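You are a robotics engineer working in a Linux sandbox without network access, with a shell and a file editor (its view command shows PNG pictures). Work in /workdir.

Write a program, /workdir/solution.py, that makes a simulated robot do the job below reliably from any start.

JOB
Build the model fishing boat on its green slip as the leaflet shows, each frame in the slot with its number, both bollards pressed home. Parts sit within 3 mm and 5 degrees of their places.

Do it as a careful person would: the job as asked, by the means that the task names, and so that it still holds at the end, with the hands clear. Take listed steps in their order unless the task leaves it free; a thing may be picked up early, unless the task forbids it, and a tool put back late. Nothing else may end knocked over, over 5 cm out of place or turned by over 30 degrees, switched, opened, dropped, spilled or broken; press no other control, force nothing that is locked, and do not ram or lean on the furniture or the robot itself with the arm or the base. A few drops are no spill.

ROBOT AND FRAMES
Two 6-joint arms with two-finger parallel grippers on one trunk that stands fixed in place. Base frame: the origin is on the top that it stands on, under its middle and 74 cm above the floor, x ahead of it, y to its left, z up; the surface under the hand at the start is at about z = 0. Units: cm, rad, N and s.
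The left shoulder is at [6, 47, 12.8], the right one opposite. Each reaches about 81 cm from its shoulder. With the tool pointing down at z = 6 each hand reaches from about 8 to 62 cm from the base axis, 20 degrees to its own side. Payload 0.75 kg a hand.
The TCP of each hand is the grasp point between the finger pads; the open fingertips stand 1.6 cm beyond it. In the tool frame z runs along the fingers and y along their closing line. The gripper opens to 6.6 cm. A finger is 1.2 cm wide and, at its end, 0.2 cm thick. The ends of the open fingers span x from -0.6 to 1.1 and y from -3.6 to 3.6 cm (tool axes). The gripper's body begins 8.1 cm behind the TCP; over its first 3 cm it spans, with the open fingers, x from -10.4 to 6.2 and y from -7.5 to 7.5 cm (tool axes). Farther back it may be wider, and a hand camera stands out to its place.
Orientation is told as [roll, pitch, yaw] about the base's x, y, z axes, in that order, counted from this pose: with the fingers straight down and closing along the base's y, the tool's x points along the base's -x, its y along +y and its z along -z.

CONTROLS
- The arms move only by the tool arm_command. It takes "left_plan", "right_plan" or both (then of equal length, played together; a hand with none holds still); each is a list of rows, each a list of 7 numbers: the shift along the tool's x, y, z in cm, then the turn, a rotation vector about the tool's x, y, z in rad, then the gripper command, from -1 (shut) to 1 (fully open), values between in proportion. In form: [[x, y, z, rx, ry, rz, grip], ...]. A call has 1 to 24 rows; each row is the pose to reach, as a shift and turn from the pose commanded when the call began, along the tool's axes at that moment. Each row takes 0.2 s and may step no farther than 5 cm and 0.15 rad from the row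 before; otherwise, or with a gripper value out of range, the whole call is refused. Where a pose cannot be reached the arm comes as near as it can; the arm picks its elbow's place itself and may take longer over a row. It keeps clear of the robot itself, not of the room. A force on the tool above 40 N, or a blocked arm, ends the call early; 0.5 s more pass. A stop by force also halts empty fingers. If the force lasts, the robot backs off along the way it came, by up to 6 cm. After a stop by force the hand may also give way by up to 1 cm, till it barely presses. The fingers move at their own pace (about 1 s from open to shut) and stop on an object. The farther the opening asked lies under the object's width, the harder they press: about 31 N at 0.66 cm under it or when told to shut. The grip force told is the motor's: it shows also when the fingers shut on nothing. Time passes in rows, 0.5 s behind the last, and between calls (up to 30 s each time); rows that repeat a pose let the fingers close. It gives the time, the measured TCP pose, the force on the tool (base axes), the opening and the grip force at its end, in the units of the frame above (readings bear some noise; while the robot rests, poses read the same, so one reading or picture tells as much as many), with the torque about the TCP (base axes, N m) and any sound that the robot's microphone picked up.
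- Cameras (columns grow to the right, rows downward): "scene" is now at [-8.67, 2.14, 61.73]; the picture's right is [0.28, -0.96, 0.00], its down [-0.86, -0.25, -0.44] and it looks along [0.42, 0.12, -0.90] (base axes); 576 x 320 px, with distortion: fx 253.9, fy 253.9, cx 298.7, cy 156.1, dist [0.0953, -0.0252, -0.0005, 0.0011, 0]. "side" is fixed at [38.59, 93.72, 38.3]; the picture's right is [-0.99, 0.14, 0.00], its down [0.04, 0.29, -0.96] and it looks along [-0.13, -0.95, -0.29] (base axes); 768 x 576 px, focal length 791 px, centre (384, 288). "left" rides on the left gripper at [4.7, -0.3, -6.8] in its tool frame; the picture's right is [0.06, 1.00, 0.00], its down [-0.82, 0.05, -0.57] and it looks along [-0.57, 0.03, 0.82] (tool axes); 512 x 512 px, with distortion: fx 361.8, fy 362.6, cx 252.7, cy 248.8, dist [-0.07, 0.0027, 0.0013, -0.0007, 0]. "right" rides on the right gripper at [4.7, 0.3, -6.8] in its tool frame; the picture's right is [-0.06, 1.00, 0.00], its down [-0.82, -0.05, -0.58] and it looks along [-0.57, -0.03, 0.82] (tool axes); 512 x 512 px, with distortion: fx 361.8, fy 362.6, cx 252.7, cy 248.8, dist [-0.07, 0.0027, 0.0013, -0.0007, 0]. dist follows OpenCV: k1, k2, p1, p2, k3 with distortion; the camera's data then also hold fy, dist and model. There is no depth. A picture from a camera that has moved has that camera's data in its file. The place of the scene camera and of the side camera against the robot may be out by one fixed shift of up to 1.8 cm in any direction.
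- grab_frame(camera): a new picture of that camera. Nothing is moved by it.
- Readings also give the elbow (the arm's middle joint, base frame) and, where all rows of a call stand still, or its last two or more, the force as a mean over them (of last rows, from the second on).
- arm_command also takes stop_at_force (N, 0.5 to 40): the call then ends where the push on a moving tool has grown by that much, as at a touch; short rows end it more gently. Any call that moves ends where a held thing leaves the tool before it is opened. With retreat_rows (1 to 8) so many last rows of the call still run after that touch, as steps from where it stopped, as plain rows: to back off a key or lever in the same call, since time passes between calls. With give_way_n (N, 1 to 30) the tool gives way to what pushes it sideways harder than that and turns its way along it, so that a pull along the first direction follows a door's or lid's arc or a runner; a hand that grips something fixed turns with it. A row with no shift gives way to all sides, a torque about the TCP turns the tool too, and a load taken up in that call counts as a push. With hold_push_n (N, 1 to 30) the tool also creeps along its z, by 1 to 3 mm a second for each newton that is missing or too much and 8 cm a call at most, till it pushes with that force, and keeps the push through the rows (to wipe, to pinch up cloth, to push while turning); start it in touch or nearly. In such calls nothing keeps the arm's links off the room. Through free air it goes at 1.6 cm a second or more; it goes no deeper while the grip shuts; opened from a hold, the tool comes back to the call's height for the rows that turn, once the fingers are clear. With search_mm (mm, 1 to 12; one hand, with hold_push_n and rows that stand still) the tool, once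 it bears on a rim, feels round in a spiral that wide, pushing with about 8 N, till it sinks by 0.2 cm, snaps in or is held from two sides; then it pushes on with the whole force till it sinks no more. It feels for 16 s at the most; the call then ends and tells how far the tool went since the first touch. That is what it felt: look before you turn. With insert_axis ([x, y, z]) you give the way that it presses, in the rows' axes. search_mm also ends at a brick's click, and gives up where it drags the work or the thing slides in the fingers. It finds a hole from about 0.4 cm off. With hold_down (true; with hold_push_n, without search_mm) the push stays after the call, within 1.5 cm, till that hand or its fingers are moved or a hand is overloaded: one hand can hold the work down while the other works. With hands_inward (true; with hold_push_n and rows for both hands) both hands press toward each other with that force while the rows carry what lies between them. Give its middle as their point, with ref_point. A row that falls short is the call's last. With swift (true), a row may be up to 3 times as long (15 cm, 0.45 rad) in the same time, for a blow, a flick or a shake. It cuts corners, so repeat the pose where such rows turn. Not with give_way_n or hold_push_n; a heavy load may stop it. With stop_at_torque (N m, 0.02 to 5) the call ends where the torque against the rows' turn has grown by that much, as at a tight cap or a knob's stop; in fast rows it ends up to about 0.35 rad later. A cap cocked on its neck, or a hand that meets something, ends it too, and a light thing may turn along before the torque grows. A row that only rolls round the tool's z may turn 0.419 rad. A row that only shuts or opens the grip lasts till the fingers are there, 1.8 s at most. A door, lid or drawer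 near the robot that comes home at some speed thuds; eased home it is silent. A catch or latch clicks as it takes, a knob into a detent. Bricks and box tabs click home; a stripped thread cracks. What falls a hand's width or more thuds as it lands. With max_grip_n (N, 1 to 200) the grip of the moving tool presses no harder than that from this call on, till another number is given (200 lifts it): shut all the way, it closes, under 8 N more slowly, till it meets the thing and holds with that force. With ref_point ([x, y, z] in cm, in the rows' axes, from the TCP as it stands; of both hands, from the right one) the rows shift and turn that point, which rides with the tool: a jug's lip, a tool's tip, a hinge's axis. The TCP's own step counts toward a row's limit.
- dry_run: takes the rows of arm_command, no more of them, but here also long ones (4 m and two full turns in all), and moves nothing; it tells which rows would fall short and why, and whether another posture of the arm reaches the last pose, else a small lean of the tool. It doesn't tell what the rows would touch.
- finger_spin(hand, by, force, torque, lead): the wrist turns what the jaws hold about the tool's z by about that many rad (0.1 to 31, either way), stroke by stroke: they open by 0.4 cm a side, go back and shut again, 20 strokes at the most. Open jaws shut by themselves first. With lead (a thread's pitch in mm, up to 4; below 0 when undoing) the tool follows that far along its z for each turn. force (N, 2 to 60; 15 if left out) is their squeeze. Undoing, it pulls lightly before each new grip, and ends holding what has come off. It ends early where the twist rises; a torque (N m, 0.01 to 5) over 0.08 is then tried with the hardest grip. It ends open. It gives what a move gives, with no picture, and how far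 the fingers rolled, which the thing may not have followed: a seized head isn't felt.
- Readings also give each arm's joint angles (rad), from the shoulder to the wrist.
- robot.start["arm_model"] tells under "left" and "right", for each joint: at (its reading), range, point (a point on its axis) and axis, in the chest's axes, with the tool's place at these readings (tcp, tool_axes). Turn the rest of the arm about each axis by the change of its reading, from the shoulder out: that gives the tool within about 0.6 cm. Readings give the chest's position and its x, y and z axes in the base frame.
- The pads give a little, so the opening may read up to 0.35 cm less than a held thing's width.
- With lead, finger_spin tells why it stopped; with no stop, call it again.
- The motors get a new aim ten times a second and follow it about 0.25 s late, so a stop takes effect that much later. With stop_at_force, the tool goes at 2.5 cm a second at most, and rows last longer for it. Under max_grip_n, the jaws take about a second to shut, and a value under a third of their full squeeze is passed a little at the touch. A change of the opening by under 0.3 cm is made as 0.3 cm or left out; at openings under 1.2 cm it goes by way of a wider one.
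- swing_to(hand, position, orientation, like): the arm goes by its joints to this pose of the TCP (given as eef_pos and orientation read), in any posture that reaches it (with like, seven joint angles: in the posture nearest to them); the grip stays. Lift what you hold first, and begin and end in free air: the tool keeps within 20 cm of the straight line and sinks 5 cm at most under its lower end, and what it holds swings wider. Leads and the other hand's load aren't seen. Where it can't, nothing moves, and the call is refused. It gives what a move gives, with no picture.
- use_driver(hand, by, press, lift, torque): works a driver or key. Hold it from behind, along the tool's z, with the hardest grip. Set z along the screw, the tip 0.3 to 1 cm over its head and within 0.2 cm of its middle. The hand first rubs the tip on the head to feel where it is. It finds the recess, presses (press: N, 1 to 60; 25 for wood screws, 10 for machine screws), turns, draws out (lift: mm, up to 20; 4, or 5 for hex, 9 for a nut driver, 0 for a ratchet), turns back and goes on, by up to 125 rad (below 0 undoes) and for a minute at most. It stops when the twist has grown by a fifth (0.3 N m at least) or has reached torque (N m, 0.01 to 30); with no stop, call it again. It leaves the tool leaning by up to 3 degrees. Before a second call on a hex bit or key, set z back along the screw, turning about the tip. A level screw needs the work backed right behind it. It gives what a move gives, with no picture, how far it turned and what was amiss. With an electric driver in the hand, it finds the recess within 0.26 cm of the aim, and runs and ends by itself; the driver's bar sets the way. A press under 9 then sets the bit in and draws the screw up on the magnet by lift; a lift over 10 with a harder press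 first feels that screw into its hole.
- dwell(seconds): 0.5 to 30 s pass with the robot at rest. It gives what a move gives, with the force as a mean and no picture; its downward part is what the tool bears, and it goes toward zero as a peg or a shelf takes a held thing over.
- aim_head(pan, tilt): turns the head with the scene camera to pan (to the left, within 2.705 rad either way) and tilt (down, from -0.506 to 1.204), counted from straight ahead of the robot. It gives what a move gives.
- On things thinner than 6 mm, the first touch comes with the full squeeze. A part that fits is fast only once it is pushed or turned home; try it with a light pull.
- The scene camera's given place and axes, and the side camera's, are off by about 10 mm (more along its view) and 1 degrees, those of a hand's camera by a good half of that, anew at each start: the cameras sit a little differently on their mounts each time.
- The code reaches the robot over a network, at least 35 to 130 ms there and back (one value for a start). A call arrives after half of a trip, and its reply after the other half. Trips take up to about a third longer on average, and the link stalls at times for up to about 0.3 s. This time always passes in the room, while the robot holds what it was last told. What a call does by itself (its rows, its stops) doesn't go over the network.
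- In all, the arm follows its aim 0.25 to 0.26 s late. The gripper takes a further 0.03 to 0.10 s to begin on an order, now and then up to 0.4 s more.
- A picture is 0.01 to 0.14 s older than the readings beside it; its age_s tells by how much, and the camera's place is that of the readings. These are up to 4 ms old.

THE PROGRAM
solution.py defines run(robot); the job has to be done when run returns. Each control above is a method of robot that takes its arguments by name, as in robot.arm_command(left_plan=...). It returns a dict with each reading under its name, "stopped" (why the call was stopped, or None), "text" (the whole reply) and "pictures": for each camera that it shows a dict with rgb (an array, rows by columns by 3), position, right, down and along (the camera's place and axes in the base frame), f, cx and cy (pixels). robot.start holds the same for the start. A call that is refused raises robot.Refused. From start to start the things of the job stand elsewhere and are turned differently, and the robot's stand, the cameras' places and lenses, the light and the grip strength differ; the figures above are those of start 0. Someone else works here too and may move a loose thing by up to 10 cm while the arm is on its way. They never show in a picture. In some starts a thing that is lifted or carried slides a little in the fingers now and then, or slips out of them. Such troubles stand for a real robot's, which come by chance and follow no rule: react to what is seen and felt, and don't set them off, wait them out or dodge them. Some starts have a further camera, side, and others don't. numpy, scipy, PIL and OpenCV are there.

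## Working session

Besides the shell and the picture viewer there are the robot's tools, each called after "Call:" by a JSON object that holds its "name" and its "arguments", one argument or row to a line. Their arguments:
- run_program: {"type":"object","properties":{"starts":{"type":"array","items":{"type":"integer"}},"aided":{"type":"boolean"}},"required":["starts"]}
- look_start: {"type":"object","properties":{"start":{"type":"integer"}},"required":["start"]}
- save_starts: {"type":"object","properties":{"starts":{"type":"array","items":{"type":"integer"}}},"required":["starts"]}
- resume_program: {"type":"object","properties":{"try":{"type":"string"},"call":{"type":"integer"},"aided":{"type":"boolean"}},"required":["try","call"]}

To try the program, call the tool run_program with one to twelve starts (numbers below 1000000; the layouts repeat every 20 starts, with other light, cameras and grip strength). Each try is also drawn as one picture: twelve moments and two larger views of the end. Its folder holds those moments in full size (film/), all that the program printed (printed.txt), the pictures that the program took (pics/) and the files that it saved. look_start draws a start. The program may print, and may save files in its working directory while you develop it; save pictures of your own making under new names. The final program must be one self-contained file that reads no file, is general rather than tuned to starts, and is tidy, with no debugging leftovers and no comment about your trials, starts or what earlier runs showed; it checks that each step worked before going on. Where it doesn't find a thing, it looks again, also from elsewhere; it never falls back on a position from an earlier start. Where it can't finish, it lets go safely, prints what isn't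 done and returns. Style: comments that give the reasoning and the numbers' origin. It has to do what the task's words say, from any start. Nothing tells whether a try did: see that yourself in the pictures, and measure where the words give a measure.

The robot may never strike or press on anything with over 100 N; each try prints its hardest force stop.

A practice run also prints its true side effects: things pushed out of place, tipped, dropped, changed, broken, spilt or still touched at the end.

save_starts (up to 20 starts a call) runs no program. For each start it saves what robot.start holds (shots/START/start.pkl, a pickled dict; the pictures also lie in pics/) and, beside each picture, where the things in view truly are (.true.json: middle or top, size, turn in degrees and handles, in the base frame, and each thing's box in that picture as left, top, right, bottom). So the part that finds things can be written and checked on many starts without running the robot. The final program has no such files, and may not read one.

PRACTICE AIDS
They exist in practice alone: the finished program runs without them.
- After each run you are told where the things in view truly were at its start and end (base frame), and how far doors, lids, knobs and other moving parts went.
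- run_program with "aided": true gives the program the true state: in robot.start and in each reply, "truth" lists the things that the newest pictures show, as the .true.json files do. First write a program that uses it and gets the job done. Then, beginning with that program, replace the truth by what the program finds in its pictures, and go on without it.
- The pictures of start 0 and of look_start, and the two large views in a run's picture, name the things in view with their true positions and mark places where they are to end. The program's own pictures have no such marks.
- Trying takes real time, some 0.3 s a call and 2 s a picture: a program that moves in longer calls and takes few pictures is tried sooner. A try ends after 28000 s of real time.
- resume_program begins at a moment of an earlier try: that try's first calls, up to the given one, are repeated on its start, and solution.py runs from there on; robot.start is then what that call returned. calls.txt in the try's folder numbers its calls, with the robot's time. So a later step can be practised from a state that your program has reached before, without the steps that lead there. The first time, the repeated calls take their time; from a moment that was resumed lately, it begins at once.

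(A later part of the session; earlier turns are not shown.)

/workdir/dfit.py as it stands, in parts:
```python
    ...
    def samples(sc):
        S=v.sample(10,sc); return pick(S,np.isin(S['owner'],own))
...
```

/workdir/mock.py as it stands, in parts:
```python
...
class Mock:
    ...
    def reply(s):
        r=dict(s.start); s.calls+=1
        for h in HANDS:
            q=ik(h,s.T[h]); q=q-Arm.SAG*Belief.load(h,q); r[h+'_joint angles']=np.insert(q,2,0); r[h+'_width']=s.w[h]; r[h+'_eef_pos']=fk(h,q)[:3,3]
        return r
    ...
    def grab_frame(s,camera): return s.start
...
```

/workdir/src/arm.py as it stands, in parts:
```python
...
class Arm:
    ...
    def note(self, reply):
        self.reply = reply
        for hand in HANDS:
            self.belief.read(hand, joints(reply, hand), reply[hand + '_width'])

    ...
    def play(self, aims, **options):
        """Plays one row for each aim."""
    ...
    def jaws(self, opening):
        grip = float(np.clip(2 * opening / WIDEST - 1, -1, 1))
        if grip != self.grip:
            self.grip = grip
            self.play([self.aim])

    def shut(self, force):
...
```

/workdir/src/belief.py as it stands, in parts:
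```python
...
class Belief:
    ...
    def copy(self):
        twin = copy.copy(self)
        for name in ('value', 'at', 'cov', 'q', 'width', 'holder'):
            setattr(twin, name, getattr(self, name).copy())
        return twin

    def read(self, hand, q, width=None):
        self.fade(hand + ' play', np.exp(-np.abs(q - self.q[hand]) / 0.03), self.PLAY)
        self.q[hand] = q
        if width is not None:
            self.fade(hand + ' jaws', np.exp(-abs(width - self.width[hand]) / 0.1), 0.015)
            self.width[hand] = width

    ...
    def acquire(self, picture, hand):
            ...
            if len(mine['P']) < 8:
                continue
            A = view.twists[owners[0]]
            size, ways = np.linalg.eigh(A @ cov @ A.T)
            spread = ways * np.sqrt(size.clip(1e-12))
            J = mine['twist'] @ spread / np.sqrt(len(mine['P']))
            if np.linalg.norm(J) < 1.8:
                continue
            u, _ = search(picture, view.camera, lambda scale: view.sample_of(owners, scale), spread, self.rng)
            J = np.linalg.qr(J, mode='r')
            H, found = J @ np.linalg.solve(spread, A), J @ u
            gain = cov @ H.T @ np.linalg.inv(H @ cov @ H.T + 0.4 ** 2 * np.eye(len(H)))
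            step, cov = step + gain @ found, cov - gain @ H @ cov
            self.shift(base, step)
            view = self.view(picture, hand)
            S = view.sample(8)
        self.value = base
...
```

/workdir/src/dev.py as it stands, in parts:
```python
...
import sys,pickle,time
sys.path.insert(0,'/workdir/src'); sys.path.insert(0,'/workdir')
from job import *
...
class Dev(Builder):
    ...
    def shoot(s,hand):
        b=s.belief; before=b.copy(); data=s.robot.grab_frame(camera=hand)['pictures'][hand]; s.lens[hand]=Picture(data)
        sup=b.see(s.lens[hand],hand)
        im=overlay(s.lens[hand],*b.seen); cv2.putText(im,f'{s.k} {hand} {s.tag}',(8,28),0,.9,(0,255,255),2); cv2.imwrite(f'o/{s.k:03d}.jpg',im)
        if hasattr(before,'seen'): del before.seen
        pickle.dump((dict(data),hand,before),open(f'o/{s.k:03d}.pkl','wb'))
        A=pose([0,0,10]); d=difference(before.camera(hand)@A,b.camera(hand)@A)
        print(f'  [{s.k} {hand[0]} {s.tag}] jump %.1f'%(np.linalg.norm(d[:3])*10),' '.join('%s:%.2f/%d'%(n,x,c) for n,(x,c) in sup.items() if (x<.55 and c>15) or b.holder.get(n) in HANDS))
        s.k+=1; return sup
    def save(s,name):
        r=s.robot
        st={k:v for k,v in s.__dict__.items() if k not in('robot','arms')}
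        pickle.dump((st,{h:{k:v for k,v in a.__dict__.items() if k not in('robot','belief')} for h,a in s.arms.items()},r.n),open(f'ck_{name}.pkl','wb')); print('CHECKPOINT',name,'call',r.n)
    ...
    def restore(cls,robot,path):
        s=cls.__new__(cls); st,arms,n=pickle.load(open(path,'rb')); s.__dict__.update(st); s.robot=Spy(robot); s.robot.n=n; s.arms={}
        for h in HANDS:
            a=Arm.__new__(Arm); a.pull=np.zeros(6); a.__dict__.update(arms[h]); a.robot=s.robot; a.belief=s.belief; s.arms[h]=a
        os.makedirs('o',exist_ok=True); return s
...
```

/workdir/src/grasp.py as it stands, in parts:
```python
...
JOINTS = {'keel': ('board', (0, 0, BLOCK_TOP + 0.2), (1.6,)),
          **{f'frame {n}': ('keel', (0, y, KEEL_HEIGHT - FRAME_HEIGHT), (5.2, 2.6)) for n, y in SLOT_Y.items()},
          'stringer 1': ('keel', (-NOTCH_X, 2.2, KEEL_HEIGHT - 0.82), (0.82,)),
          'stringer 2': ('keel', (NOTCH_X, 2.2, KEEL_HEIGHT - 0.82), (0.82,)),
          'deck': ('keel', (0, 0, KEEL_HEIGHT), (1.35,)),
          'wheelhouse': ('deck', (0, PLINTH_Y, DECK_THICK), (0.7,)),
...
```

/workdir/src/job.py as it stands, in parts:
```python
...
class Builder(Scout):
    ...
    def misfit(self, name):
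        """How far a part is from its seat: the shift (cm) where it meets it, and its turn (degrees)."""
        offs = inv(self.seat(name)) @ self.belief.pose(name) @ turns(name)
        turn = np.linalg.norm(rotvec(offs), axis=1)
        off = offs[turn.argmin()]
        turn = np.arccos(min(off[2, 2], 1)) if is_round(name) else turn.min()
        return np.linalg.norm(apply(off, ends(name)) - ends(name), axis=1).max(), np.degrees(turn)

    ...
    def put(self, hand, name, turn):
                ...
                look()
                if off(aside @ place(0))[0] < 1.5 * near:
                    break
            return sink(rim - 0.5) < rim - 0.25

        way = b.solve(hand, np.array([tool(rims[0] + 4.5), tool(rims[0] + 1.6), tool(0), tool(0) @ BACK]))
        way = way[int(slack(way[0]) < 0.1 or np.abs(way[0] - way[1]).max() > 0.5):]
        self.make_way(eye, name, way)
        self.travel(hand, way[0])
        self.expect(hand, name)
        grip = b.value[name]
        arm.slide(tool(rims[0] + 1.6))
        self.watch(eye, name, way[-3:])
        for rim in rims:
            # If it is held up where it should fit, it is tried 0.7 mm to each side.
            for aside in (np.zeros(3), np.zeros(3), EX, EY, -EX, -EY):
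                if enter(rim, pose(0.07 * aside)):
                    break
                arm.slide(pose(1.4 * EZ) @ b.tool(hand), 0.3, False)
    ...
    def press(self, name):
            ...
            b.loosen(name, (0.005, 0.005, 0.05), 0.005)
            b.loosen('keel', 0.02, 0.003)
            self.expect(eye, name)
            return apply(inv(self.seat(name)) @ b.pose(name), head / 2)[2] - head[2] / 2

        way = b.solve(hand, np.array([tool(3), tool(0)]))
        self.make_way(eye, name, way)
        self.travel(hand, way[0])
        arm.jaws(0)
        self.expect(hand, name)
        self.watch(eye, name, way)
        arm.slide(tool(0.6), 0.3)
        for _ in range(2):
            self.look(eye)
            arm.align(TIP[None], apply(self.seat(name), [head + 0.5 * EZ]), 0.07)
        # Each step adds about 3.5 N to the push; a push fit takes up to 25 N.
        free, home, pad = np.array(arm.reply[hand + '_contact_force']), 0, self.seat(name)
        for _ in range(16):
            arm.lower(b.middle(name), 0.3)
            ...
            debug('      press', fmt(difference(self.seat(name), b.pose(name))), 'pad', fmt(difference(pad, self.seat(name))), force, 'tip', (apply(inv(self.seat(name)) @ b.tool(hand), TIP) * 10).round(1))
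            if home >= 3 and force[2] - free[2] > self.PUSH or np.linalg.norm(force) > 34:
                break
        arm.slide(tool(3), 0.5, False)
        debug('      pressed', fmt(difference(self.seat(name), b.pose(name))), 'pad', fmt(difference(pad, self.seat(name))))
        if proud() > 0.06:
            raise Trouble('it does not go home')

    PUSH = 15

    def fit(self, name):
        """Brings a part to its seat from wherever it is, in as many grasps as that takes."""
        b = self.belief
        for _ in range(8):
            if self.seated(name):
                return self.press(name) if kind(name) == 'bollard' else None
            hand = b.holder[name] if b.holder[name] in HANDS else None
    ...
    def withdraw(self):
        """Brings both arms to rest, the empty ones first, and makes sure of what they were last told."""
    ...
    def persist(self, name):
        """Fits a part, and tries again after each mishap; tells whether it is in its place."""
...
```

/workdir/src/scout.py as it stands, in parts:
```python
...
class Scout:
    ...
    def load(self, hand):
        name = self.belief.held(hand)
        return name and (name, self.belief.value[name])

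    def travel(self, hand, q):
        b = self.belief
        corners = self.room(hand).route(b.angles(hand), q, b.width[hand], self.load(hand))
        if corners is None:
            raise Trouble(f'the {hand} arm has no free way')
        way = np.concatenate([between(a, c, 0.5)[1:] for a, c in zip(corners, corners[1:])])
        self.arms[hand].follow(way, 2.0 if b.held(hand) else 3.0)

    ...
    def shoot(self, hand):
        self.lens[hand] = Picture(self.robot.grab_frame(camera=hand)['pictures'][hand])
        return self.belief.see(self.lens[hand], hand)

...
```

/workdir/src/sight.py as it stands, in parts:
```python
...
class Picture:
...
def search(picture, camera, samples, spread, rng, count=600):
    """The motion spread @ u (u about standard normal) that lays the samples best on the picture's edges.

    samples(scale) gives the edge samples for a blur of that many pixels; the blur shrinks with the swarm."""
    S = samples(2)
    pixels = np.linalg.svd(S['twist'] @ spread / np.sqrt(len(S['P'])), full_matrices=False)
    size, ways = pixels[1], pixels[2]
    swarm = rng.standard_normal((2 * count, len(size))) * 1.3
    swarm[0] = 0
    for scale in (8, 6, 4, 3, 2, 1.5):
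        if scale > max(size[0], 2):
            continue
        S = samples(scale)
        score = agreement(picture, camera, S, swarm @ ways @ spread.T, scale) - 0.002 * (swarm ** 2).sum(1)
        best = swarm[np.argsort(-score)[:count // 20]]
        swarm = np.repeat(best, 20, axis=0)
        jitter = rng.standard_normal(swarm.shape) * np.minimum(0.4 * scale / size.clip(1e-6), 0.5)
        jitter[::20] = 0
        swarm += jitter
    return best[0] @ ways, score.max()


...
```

View /workdir/v/a.png

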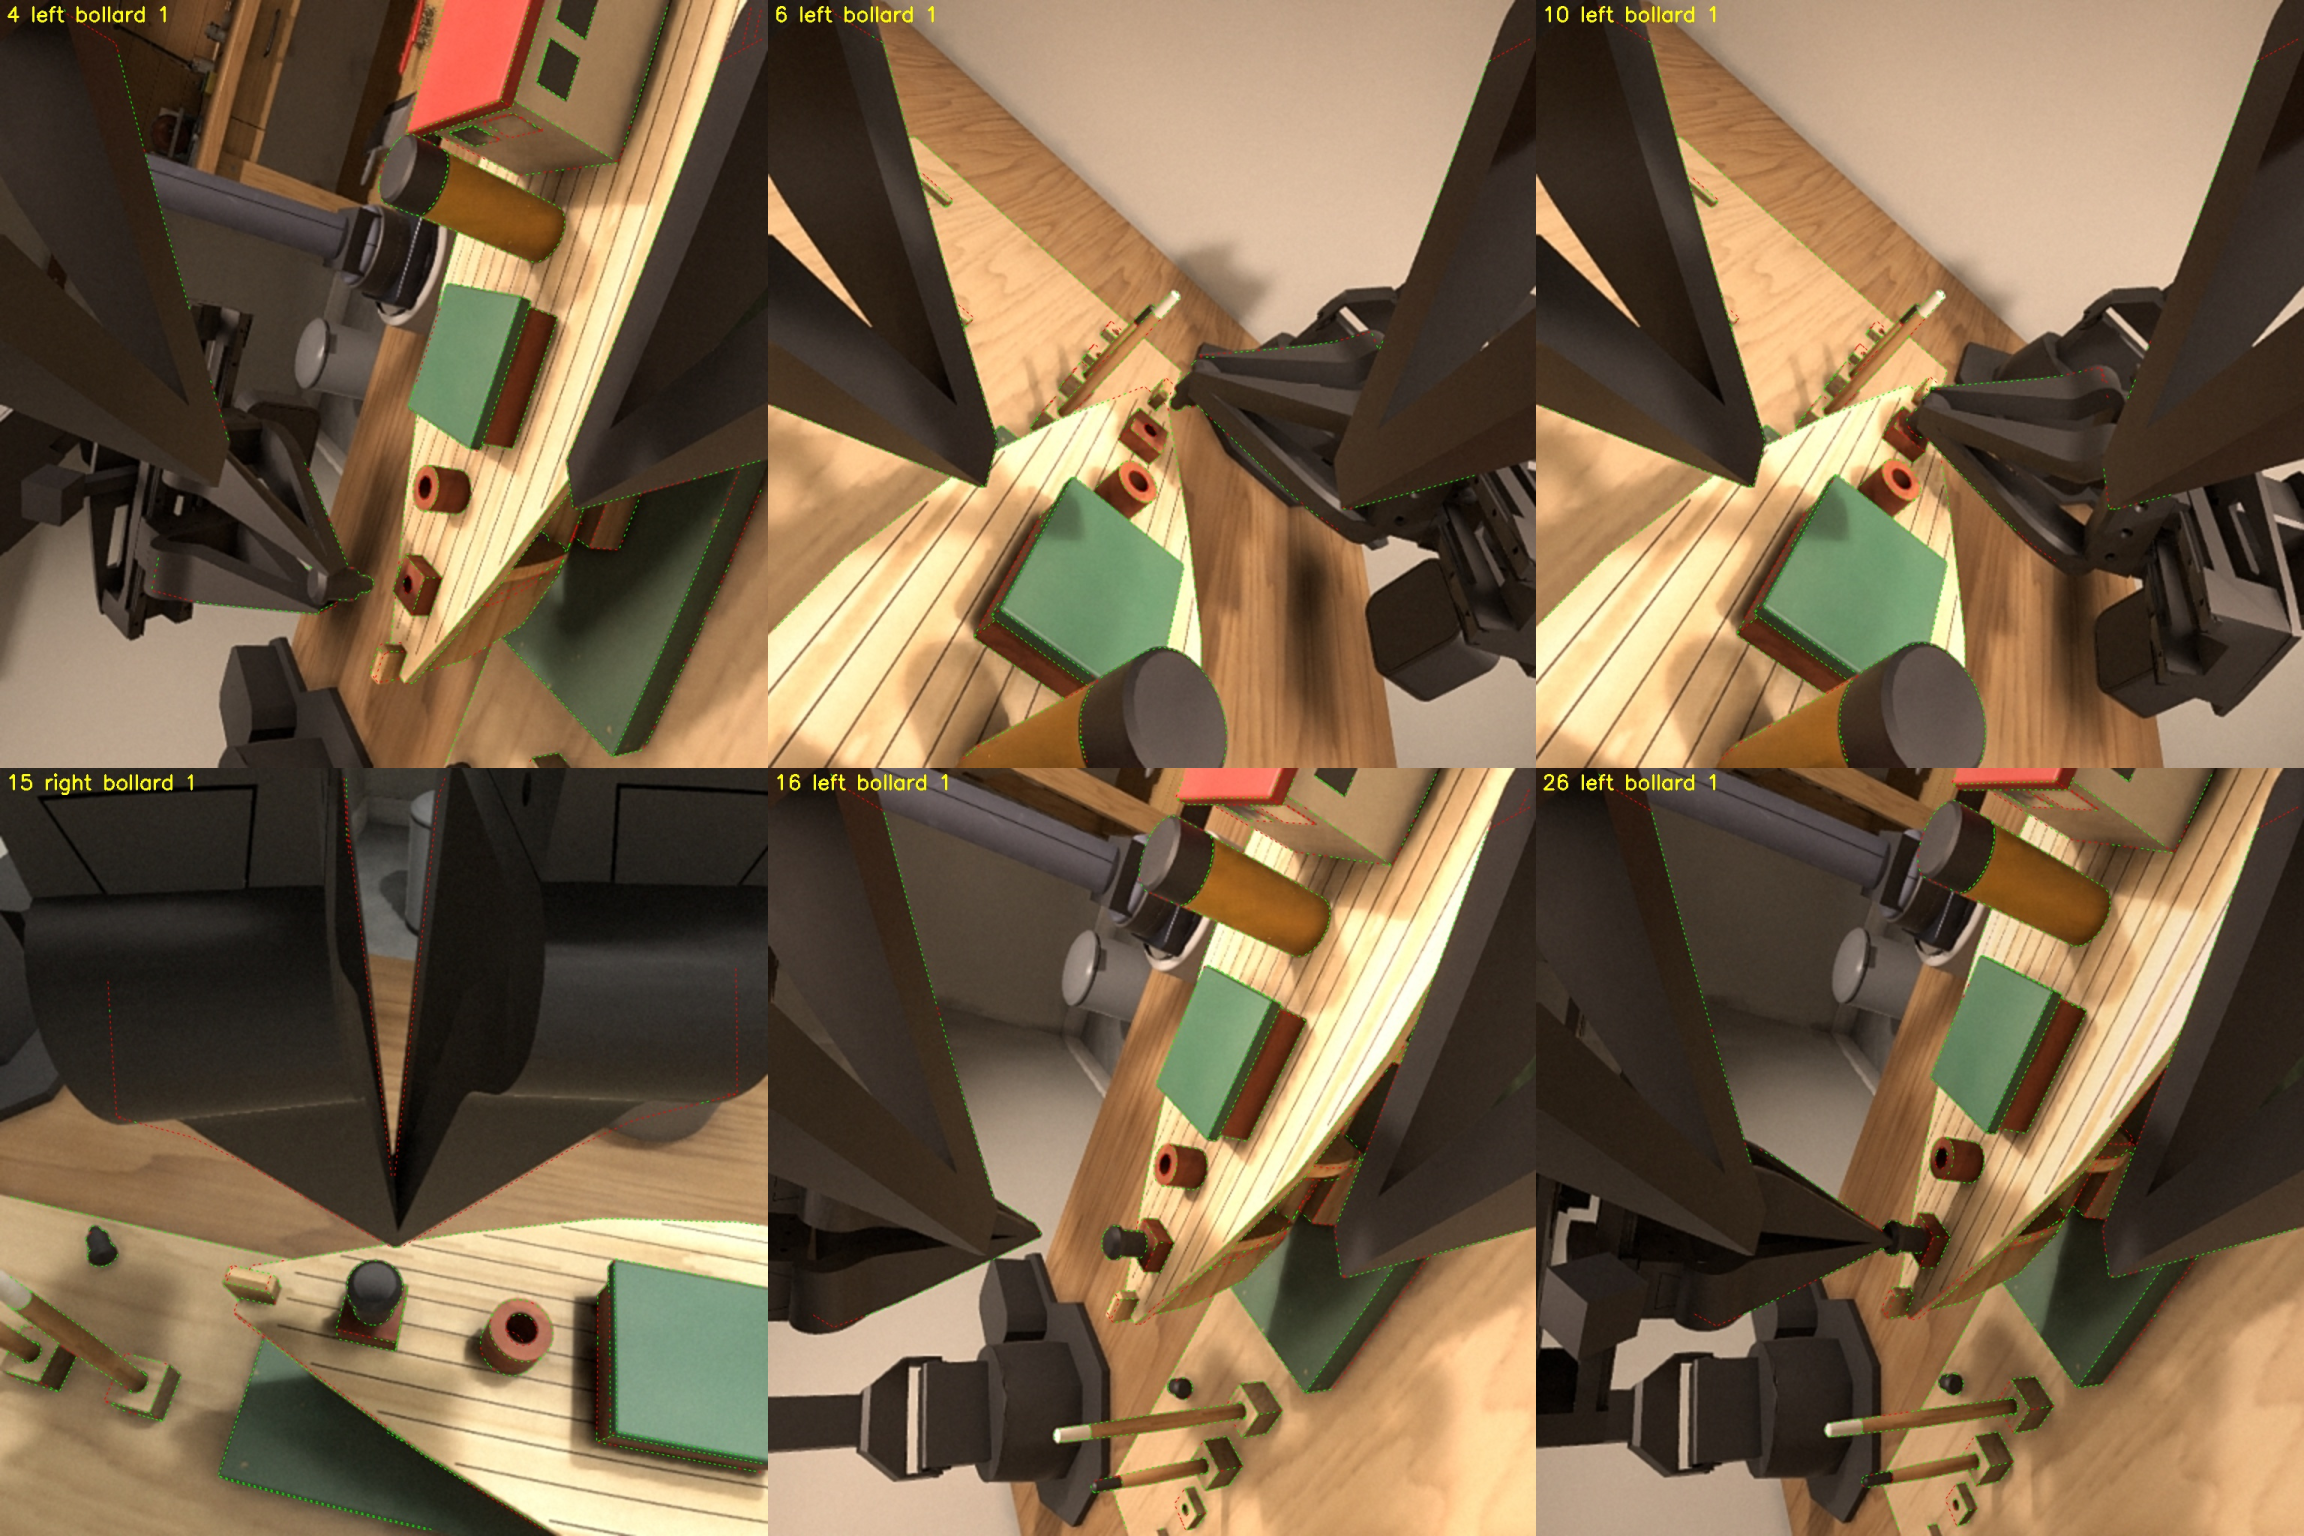

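```bash
cd /workdir && python - <<'EOF'
p='src/sight.py'; s=open(p).read()
s=s.replace('''    S = samples(2)
    pixels = np.linalg.svd''','''    S = samples(2)
    if len(S['P']) < 6:
        return np.zeros(spread.shape[1])
    pixels = np.linalg.svd''')
s=s.replace('''        S = samples(scale)
        score =''','''        S = max(samples(scale), S, key=lambda one: len(one['P']) >= 6)
        score =''')
s=s.replace("    return best[0] @ ways, score.max()\n","    return best[0] @ ways\n")
open(p,'w').write(s)
p='src/belief.py'; s=open(p).read()
s=s.replace("u, _ = search(","u = search(")
open(p,'w').write(s)
p='src/scout.py'; s=open(p).read()
s=s.replace('''        self.lens[hand] = Picture(self.robot.grab_frame(camera=hand)['pictures'][hand])
''','''        reply = self.robot.grab_frame(camera=hand)
        self.arms[hand].note(reply)
        self.lens[hand] = Picture(reply['pictures'][hand])
''')
open(p,'w').write(s)
p='src/arm.py'; s=open(p).read()
s=s.replace('''            self.grip = grip
            self.play([self.aim])
''','''            self.grip = grip
            self.play([self.aim] * 2)
''')
open(p,'w').write(s)
p='src/dev.py'; s=open(p).read()
s=s.replace("b=s.belief; before=b.copy(); data=s.robot.grab_frame(camera=hand)['pictures'][hand];","b=s.belief; reply=s.robot.grab_frame(camera=hand); s.arms[hand].note(reply); before=b.copy(); data=reply['pictures'][hand];")
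open(p,'w').write(s)
p='src/job.py'; s=open(p).read()
s=s.replace("PUSH = 15","PUSH = 18")
open(p,'w').write(s)
EOF
grep -n "search(" src/*.py *.py | head; python - <<'EOF'
import pickle
d=pickle.load(open('/workdir/shots/0/start.pkl','rb')); print(d.keys())
EOF
cat > solution.py <<'EOF'
import sys; sys.path.insert(0,'/workdir/src')
from dev import *
def run(robot):
  try:
    s=Dev.restore(robot,'/workdir/runs/026_start5/ck_bollard1.pkl'); b=s.belief; s.k=0; s.PUSH=25
    print(s.robot.grab_frame(camera='left').keys())
    for n in list(JOINTS)[-3:]:
        s.tag=n; ok=s.persist(n); print('DONE' if ok else 'FAILED',n,np.round(s.misfit(n),2),time.process_time()); s.save(n.replace(' ',''))
        if not ok: break
    s.withdraw()
  finally: print(' '*3200)
EOF
```

```text
src/belief.py:242:            u = search(picture, view.camera, lambda scale: view.sample_of(owners, scale), spread, self.rng)
src/sight.py:172:def search(picture, camera, samples, spread, rng, count=600):
dfit.py:21:    L=adj(centre)*sig; u,sc=search(pics[k],cam,samples,L,rng); e=u*sig
ffit.py:25:    L=adj(centre)*sig; t=time.time(); u,sc=search(pics[k],cam,samples,L,rng); print(k,u,sc,time.time()-t); e=u*sig
dict_keys(['stopped', 'text', 't', 'left_eef_pos', 'left_orientation', 'left_contact_force', 'left_moment', 'left_width', 'left_finger_force', 'left_joint angles', 'left_elbow', 'right_eef_pos', 'right_orientation', 'right_contact_force', 'right_moment', 'right_width', 'right_finger_force', 'right_joint angles', 'right_elbow', 'chest position', 'chest axes', 'head pan, tilt', 'pictures', 'arm_model'])
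```

Call:
{"name": "resume_program", "arguments": {
  "try": "026_start5",
  "call": 759
}}

```text
start 5: the program crashed; ended at 1642 s after 7 calls; force stops 0; side effects: none; picture: runs/027_start5/film.png
truly, at the start (base frame, cm): boat keel middle [46.3, -0.1, 5.4], turned -90.0 degrees; red dot frame middle [25.7, 33.5, 3.5], turned 0.0 degrees; orange dot frame middle [41.3, 33.5, 3.5], turned 0.0 degrees; yellow dot frame middle [30.9, 33.5, 3.5], turned 0.0 degrees; green dot frame middle [46.5, 33.5, 3.5], turned 0.0 degrees; blue dot frame middle [36.1, 33.5, 3.5], turned 0.0 degrees; purple dot frame middle [20.5, 33.5, 3.5], turned 0.0 degrees; deck stringer middle [35.5, 20.8, 2.2], turned 0.0 degrees; deck stringer middle [35.5, 24.4, 2.2], turned 0.0 degrees; boat deck middle [36.7, 0.0, 2.7], turned -90.0 degrees; white wheelhouse middle [45.0, -22.7, 3.0], turned -99.0 degrees; wheelhouse roof middle [48.4, -39.5, 1.5], turned 132.0 degrees; hatch cover middle [34.5, -27.7, 1.8], turned 140.0 degrees; boat funnel middle [28.4, -37.5, 3.8], turned -1.0 degrees; tall mast middle [25.0, -22.5, 7.2], turned -90.0 degrees; short mast middle [25.0, -27.5, 5.4], turned -90.0 degrees
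truly, at the end (base frame, cm): boat keel middle [23.1, -0.1, 7.6], turned -90.0 degrees; red dot frame middle [23.1, 11.0, 8.1], turned -90.0 degrees; orange dot frame middle [23.1, 6.6, 8.1], turned -90.0 degrees; yellow dot frame middle [23.1, 2.3, 8.1], turned -89.0 degrees; green dot frame middle [23.1, -2.1, 8.1], turned -89.0 degrees; blue dot frame middle [23.1, -6.5, 8.1], turned -89.0 degrees; purple dot frame middle [23.1, -10.9, 8.1], turned 90.0 degrees; boat deck middle [23.1, 0.1, 11.6], turned -90.0 degrees; white wheelhouse middle [23.1, 5.5, 13.2], turned -90.0 degrees; wheelhouse roof middle [23.0, 5.4, 15.2], turned -90.0 degrees; hatch cover middle [23.1, -4.5, 12.3], turned 90.0 degrees; boat funnel middle [23.1, 0.3, 14.0], turned -61.0 degrees; tall mast middle [25.0, -22.5, 7.2], turned -90.0 degrees; short mast middle [25.0, -27.5, 5.4], turned -90.0 degrees; black bollard middle [23.1, -12.9, 12.3], turned -139.0 degrees; black bollard middle [19.2, -27.9, 1.5], turned -72.0 degrees
                                                                                                                                                                                                                                                                                                                                                                                                                                                                                                                                                                                                                                                                                                                                                                                                                                                                                                              
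Traceback (most recent call last):
  File "solution.py", line 8, in run
    s.tag=n; ok=s.persist(n); print('DONE' if ok else 'FAILED',n,np.round(s.misfit(n),2),time.process_time()); s.save(n.replace(' ',''))
                ~~~~~~~~~^^^
  File "/workdir/src/job.py", line 438, in persist
    self.fit(name)
    ~~~~~~~~^^^^^^
  File "/workdir/src/job.py", line 377, in fit
    self.take(taker, name, G, width)
    ~~~~~~~~~^^^^^^^^^^^^^^^^^^^^^^^
  File "/workdir/src/job.py", line 110, in take
    self.expect(hand, name)
    ~~~~~~~~~~~^^^^^^^^^^^^
  File "/workdir/src/job.py", line 97, in expect
    if belied(self.look(hand), name):
              ~~~~~~~~~^^^^^^
  File "/workdir/src/scout.py", line 88, in look
    support = self.shoot(hand)
  File "/workdir/src/dev.py", line 23, in shoot
    b=s.belief; reply=s.robot.grab_frame(camera=hand); s.arms[hand].note(reply); before=b.copy(); data=reply['pictures'][hand]; s.lens[hand]=Picture(data)
                                                       ~~~~~~~~~~~~~~~~~^^^^^^^
  File "/workdir/src/arm.py", line 27, in note
    self.belief.read(hand, joints(reply, hand), reply[hand + '_width'])
                           ~~~~~~^^^^^^^^^^^^^
  File "/workdir/src/kin.py", line 145, in joints
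    q = np.delete(np.array(reply[hand + '_joint angles'], float), 2)
                           ~~~~~^^^^^^^^^^^^^^^^^^^^^^^^
KeyError: 'left_joint angles'
```

```bash
cd /workdir && head -c 600 runs/027_start5/printed.txt
```

```text
dict_keys(['stopped', 'text', 'taken', 'pictures'])
plan bollard 2 right 10.49 put inf [-0.4  0.   2. ] [-0.97  0.    0.26] [-0.26  0.   -0.97]
                                                                                                                                                                                                                                                                                                                                                                                                                                                                        
```

```bash
cd /workdir && python - <<'EOF'
p='src/scout.py'; s=open(p).read()
s=s.replace('''        reply = self.robot.grab_frame(camera=hand)
        self.arms[hand].note(reply)
        self.lens[hand] = Picture(reply['pictures'][hand])
''','''        self.lens[hand] = Picture(self.robot.grab_frame(camera=hand)['pictures'][hand])
''')
open(p,'w').write(s)
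p='src/dev.py'; s=open(p).read()
s=s.replace("reply=s.robot.grab_frame(camera=hand); s.arms[hand].note(reply);","reply=s.robot.grab_frame(camera=hand);")
open(p,'w').write(s)
p='src/job.py'; s=open(p).read()
s=s.replace('''        self.travel(hand, way[0])
        arm.jaws(0)
''','''        arm.jaws(0)
        self.travel(hand, way[0])
''')
open(p,'w').write(s)
EOF
sed -i '/grab_frame/d' solution.py
```

```text
(no output)
```

Call:
{"name": "resume_program", "arguments": {
  "try": "026_start5",
  "call": 759
}}

```text
start 5: the program ran to its end; ended at 2020 s after 229 calls; force stops 0; side effects: none; picture: runs/028_start5/film.png
truly, at the start (base frame, cm): boat keel middle [46.3, -0.1, 5.4], turned -90.0 degrees; red dot frame middle [25.7, 33.5, 3.5], turned 0.0 degrees; orange dot frame middle [41.3, 33.5, 3.5], turned 0.0 degrees; yellow dot frame middle [30.9, 33.5, 3.5], turned 0.0 degrees; green dot frame middle [46.5, 33.5, 3.5], turned 0.0 degrees; blue dot frame middle [36.1, 33.5, 3.5], turned 0.0 degrees; purple dot frame middle [20.5, 33.5, 3.5], turned 0.0 degrees; deck stringer middle [35.5, 20.8, 2.2], turned 0.0 degrees; deck stringer middle [35.5, 24.4, 2.2], turned 0.0 degrees; boat deck middle [36.7, 0.0, 2.7], turned -90.0 degrees; white wheelhouse middle [45.0, -22.7, 3.0], turned -99.0 degrees; wheelhouse roof middle [48.4, -39.5, 1.5], turned 132.0 degrees; hatch cover middle [34.5, -27.7, 1.8], turned 140.0 degrees; boat funnel middle [28.4, -37.5, 3.8], turned -1.0 degrees; tall mast middle [25.0, -22.5, 7.2], turned -90.0 degrees; short mast middle [25.0, -27.5, 5.4], turned -90.0 degrees
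truly, at the end (base frame, cm): boat keel middle [23.1, -0.2, 7.6], turned -90.0 degrees; red dot frame middle [23.1, 10.9, 8.1], turned -90.0 degrees; orange dot frame middle [23.1, 6.5, 8.1], turned -90.0 degrees; yellow dot frame middle [23.1, 2.1, 8.1], turned -90.0 degrees; boat deck middle [23.1, -0.1, 11.6], turned -90.0 degrees; white wheelhouse middle [23.1, 5.2, 13.2], turned -90.0 degrees; wheelhouse roof middle [23.1, 5.2, 15.2], turned -90.0 degrees; hatch cover middle [23.1, -4.7, 12.3], turned 90.0 degrees; boat funnel middle [23.1, 0.0, 14.0], turned -61.0 degrees; tall mast middle [23.1, -9.3, 17.4], turned -119.0 degrees; short mast middle [23.1, 10.7, 15.6], turned 27.0 degrees; black bollard middle [23.1, -13.1, 12.3], turned -139.0 degrees; black bollard middle [23.1, 13.9, 12.3], turned -174.0 degrees
```

```bash
cd /workdir && cut -c1-200 runs/028_start5/printed.txt | sed 's/frame [0-9]:[0-9.\/]*//g' | grep -v "^ *\[.*jump 0\.[0-9] *$"
```

```text
plan bollard 2 right 10.49 put inf [-0.4  0.   2. ] [-0.97  0.    0.26] [-0.26  0.   -0.97]
  [0 r bollard 2] jump 1.2 
at grasp [-0.1 -0.2  0.1] mm [-0.1  0.2 -0.3] deg
width 1.26 23.3
  [2 r bollard 2] jump 1.0 bollard 2:0.96/47
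in hand [ 0.3 -0.3  0.2] mm [-0.7 -0.5 -2.5] deg
lay bollard 2 [17.5 -3.9  1.4] [1.  0.  0.1] 3.04
  [3 r bollard 2] jump 1.8 keel:0.41/59  stringer 2:0.31/51 bollard 2:0.92/48
  [4 r bollard 2] jump 0.3   bollard 2:0.98/45
  [5 r bollard 2] jump 1.4    stringer 2:0.22/85
plan bollard 2 left 1.95 put 0.87 [-0.3  0.   1.7] [-0.87  0.   -0.5 ] [-0.5   0.    0.87]
  [6 l bollard 2] jump 1.3 
  [7 l bollard 2] jump 1.0 
at grasp [-0.2  0.2 -1. ] mm [ 0.1 -0.2  0. ] deg
width 1.26 24.1
  [8 l bollard 2] jump 1.0 bollard 2:1.00/32
in hand [ 0.3  0.1 -0.2] mm [0.3 0.1 0. ] deg
  [9 l bollard 2] jump 0.9 bollard 2:1.00/32
  [10 r bollard 2] jump 1.1 keel:0.25/16 stringer 2:0.32/103 bollard 2:0.82/17
  sway 0.63
  [11 r bollard 2] jump 0.8 stringer 2:0.17/99 bollard 2:0.83/12
  sway 0.61
  [12 r bollard 2] jump 0.6 stringer 2:0.13/112 bollard 2:0.81/16
  sway 0.57
  [13 l bollard 2] jump 0.3 stringer 2:0.49/47 bollard 2:1.00/26
  [14 r bollard 2] jump 0.1 stringer 2:0.22/90 bollard 2:0.92/13
      off [[-0.4, 0.3, 10.7], [-0.4, 0.3, 10.7]] [-0.3, -1.1, -0.5] grip [-0.3 -0.   0.7] mm [-0.2 -0.2  0.1] deg
      off [[-0.4, 0.3, 8.8], [-0.4, 0.3, 8.8]] [-0.3, -1.1, -0.5] grip [-0.3 -0.   0.7] mm [-0.2 -0.2  0.1] deg
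  [15 l bollard 2] jump 0.4 stringer 2:0.44/27 bollard 2:0.93/30
  [16 r bollard 2] jump 0.4 stringer 2:0.35/81 bollard 2:0.92/12
      off [[-0.4, -0.2, 2.9], [-0.4, -0.2, 2.9]] [-0.3, 0.6, 1.6] grip [-0.3  0.   0.6] mm [-0.2 -0.1  0.1] deg
      off [[-0.4, -0.2, 3.9], [-0.4, -0.2, 3.9]] [-0.3, 0.6, 1.6] grip [-0.3  0.   0.6] mm [-0.2 -0.1  0.1] deg
  [17 l bollard 2] jump 0.3 stringer 2:0.33/48 bollard 2:0.87/30
  [18 r bollard 2] jump 0.3 keel:0.44/16 stringer 2:0.36/74 bollard 2:1.00/9
      off [[-0.4, -0.3, 1.4], [-0.4, -0.3, 1.4]] [-1.3, 4.3, 5.2] grip [-0.3  0.   0.5] mm [-0.2  0.  -0. ] deg
  [19 r bollard 2] jump 0.2 stringer 2:0.30/80
seated bollard 2 [-0.6 -0.4  1.3] mm [-1.7  2.   0. ] deg [0.02  0.018 0.023 0.017 0.019 0.048]
  [21 l bollard 2] jump 1.4 left finger +:0.47/164 left finger -:0.35/161
  [22 r bollard 2] jump 0.9 stringer 2:0.37/63
  sway 0.44
  [23 r bollard 2] jump 0.3 stringer 2:0.41/63
      press [0.5 0.3 1.3] mm [   2.1    2.1 -179.8] deg pad [-0.1  0.1 -0.1] mm [-0.  0.  0.] deg [-2.0, 2.1, 1.5] tip [ 0.1 -0.1 24.3]
      press [0.4 0.3 1.2] mm [   1.9    1.9 -179.7] deg pad [-0.2 -0.  -0.2] mm [-0.  -0.1  0. ] deg [-2.0, 3.0, 4.5] tip [ 0.3 -0.6 23.6]
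      press [0.4 0.2 1.1] mm [   1.8    1.8 -179.7] deg pad [-0.1 -0.1 -0.3] mm [-0.1  0.1  0.1] deg [-1.0, 3.6, 7.0] tip [ 0.3 -0.7 23.8]
      press [0.4 0.2 0.8] mm [   1.6    1.8 -179.7] deg pad [ 0.6  0.4 -0.9] mm [-0.5  0.7  0. ] deg [-1.7, 4.1, 10.5] tip [ 1.3 -2.2 23.7]
      press [0.4 0.2 0.6] mm [   1.5    1.7 -179.6] deg pad [ 1.1 -0.3 -0.5] mm [-0.2  1.2  0. ] deg [-2.7, 8.2, 14.5] tip [ 0.6 -1.5 22.7]
  [30 r bollard 2] jump 0.1 left finger +:0.51/55
      press [0.3 0.2 0.5] mm [   1.3    1.7 -179.6] deg pad [ 1.6 -0.5 -0.6] mm [-0.2  1.7  0.1] deg [-3.1, 6.5, 16.2] tip [ 0.8 -1.7 22.7]
  [31 r bollard 2] jump 0.1 stringer 2:0.54/59
      press [0.3 0.2 0.5] mm [   1.2    1.7 -179.5] deg pad [ 1.6 -0.6 -0.6] mm [-0.2  1.7  0.1] deg [-1.5, 5.1, 20.1] tip [ 0.9 -1.8 23. ]
  [32 r bollard 2] jump 0.1 stringer 2:0.46/59
      press [0.3 0.2 0.5] mm [   1.2    1.7 -179.5] deg pad [ 1.7 -0.7 -0.7] mm [-0.2  1.8  0.1] deg [-4.6, 7.4, 23.2] tip [ 1.  -1.9 22.9]
  [33 r bollard 2] jump 0.1 stringer 2:0.47/57
      press [0.3 0.2 0.4] mm [   1.1    1.7 -179.4] deg pad [ 2.  -0.7 -0.8] mm [-0.3  2.2  0.1] deg [-5.1, 11.7, 26.7] tip [ 1.1 -1.9 22.8]
  [34 r bollard 2] jump 0.1 stringer 2:0.48/56 left finger +:0.50/56
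      press [0.3 0.2 0.3] mm [   1.1    1.7 -179.3] deg pad [ 2.1 -0.8 -0.9] mm [-0.3  2.5  0.1] deg [-4.7, 14.9, 27.8] tip [ 1.1 -2.1 22.8]
  [35 r bollard 2] jump 0.1 stringer 2:0.50/56 left finger +:0.54/57
      press [0.3 0.3 0.3] mm [   1.1    1.8 -179.3] deg pad [ 2.3 -0.9 -0.9] mm [-0.3  2.7  0.1] deg [-5.2, 14.6, 32.2] tip [ 1.2 -2.1 22.8]
      pressed [0.3 0.3 0.3] mm [   1.1    1.8 -179.3] deg pad [ 2.3 -0.9 -0.9] mm [-0.3  2.7  0.1] deg
DONE bollard 2 [0.05 0.99] 49.362444881
CHECKPOINT bollard2 call 859
plan tall mast right 0.9 put 0.43 [-0.3  0.2  4.6] [-0.43  0.25 -0.87] [-0.75  0.43  0.5 ]
at grasp [-0.8 -0.4 -0.4] mm [-0.1  0.   0.2] deg
width 0.67 25.7
  [39 r tall mast] jump 0.5 tall mast:0.91/86
in hand [-1.5 -0.3  0.6] mm [0.2 0.3 0.3] deg
  [40 r tall mast] jump 0.3 tall mast:0.85/81
  [41 l tall mast] jump 0.6 tall mast:0.69/166
  sway 0.51
  [42 l tall mast] jump 0.4 tall mast:0.66/174
  sway 0.44
  [43 r tall mast] jump 1.1 tall mast:0.85/73
  [44 l tall mast] jump 0.3 tall mast:0.63/165
      off [[-0.7, 0.6, 19.1], [-0.7, 0.6, 19.1]] [1.0, 2.7, -1.9] grip [-0.2  0.1  0. ] mm [-0.3 -0.1 -0.2] deg
  [45 r tall mast] jump 0.3 tall mast:0.89/74
  [46 l tall mast] jump 0.1 tall mast:0.60/164
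      off [[0.4, 0.1, 16.9], [0.4, 0.1, 16.9]] [2.0, 2.0, 1.9] grip [-0.2  0.1 -0. ] mm [-0.5 -0.1  0.1] deg
      off [[0.4, 0.1, 7.9], [0.4, 0.1, 7.9]] [2.0, 2.0, 1.9] grip [-0.2  0.1 -0. ] mm [-0.5 -0.1  0.1] deg
  [47 r tall mast] jump 0.3 tall mast:0.88/72 stringer 2:0.50/20
  [48 l tall mast] jump 0.2 tall mast:0.75/147
      off [[0.2, -1.0, 7.4], [0.2, -1.0, 7.4]] [-2.9, -1.7, 1.5] grip [-0.  -0.1 -1.4] mm [-1.   1.   0.1] deg
      off [[0.2, -1.0, 10.4], [0.2, -1.0, 10.4]] [-2.9, -1.7, 1.5] grip [-0.  -0.1 -1.4] mm [-1.   1.   0.1] deg
  [49 r tall mast] jump 0.7 tall mast:0.70/73
  [50 l tall mast] jump 0.2 tall mast:0.71/138
      off [[0.3, 0.1, 0.9], [0.3, 0.1, 0.9]] [-2.6, -3.5, 6.0] grip [ 0.2 -0.  -0.7] mm [-0.8 -0.1  1.3] deg
  [51 l tall mast] jump 0.4 funnel:0.07/69
seated tall mast [-0.   0.2 -0.1] mm [-0.   0.   1.2] deg [0.018 0.021 0.02  0.003 0.003 0.042]
DONE tall mast [0.02 0.03] 62.091204807
CHECKPOINT tallmast call 904
plan short mast right 0.94 put 0.48 [ 0.2 -0.2  4.6] [ 0.35 -0.35 -0.87] [-0.61  0.61 -0.5 ]
at grasp [-0.5 -0.4  0. ] mm [0.  0.1 0.1] deg
width 0.67 25.0
  [55 r short mast] jump 0.6 short mast:1.00/150
in hand [-0.7  0.1  0.5] mm [ 0.3 -0.3 -0. ] deg
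  [56 r short mast] jump 1.1 short mast:0.98/151
  [57 l short mast] jump 1.1 board:0.51/156 short mast:0.81/100
  sway 0.60
  [58 l short mast] jump 0.5 keel:0.54/28 short mast:0.84/83 right finger -:0.46/78
  sway 0.93
  [59 l short mast] jump 0.6 keel:0.53/62 short mast:0.83/76
  sway 0.64
  [60 r short mast] jump 0.9 short mast:0.96/98
  [61 l short mast] jump 0.2 short mast:0.74/72
      off [[-0.9, 1.2, 16.9], [-0.9, 1.2, 16.9]] [-1.9, -3.9, -2.0] grip [-0.3 -0.1  0.4] mm [0.5 0.2 1. ] deg
  [62 r short mast] jump 0.1 short mast:0.96/101 left finger +:0.25/24 right finger +:0.53/76
  [63 l short mast] jump 0.2 short mast:0.68/73
      off [[-0.5, 0.1, 16.8], [-0.5, 0.1, 16.8]] [0.0, 1.6, -1.4] grip [-0.4 -0.1  0.4] mm [0.7 0.2 1.4] deg
      off [[-0.5, 0.1, 7.8], [-0.5, 0.1, 7.8]] [0.0, 1.6, -1.4] grip [-0.4 -0.1  0.4] mm [0.7 0.2 1.4] deg
  [64 r short mast] jump 0.2 short mast:0.98/99 left finger +:0.54/24 right finger +:0.54/76
  [65 l short mast] jump 2.0 short mast:0.82/71
      off [[0.1, 0.0, 13.5], [0.1, 0.0, 13.5]] [0.0, -1.9, 1.3] grip [0.3 0.1 0.9] mm [ 1.  -0.9  0.8] deg
  [66 r short mast] jump 0.8 short mast:0.85/113
  [67 r short mast] jump 0.3 short mast:0.85/113
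  [68 l short mast] jump 0.2 short mast:0.91/75
  [69 r short mast] jump 0.3 short mast:0.88/99
  [70 l short mast] jump 0.1 short mast:0.85/72
      off [[-0.4, 0.3, 17.1], [-0.4, 0.3, 17.1]] [-2.4, -2.8, -0.5] grip [ 0.5 -0.   0.7] mm [ 0.8 -1.1  1.5] deg
      off [[-0.4, 0.3, 8.1], [-0.4, 0.3, 8.1]] [-2.4, -2.8, -0.5] grip [ 0.5 -0.   0.7] mm [ 0.8 -1.1  1.5] deg
  [71 r short mast] jump 0.4 short mast:0.85/84 right finger +:0.54/92
  [72 l short mast] jump 0.2 short mast:0.85/61
      off [[-0.6, 0.8, 8.2], [-0.6, 0.8, 8.2]] [-2.6, -6.5, -1.1] grip [ 0.3 -0.1  0.8] mm [ 0.7 -1.1  1.3] deg
      off [[-0.6, 0.8, 11.2], [-0.6, 0.8, 11.2]] [-2.6, -6.5, -1.1] grip [ 0.3 -0.1  0.8] mm [ 0.7 -1.1  1.3] deg
  [73 r short mast] jump 0.6 short mast:0.83/77 right finger +:0.53/87
  [74 l short mast] jump 0.1 short mast:0.88/52
      off [[-0.6, 1.2, 0.4], [-0.6, 1.2, 0.4]] [4.4, 12.7, 3.5] grip [ 0.2 -0.1  0.8] mm [ 0.9 -1.5  1.4] deg
  [75 l short mast] jump 0.1 right finger -:0.55/73
  [76 r short mast] jump 0.5 left finger +:0.45/60
seated short mast [-0.3  0.4  0.3] mm [0.2 0.1 0. ] deg [0.012 0.029 0.023 0.009 0.003 0.044]
DONE short mast [0.06 0.22] 90.610019078
CHECKPOINT shortmast call 983
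                                                                                                                                                                                                        
```

View /workdir/runs/028_start5/film.png

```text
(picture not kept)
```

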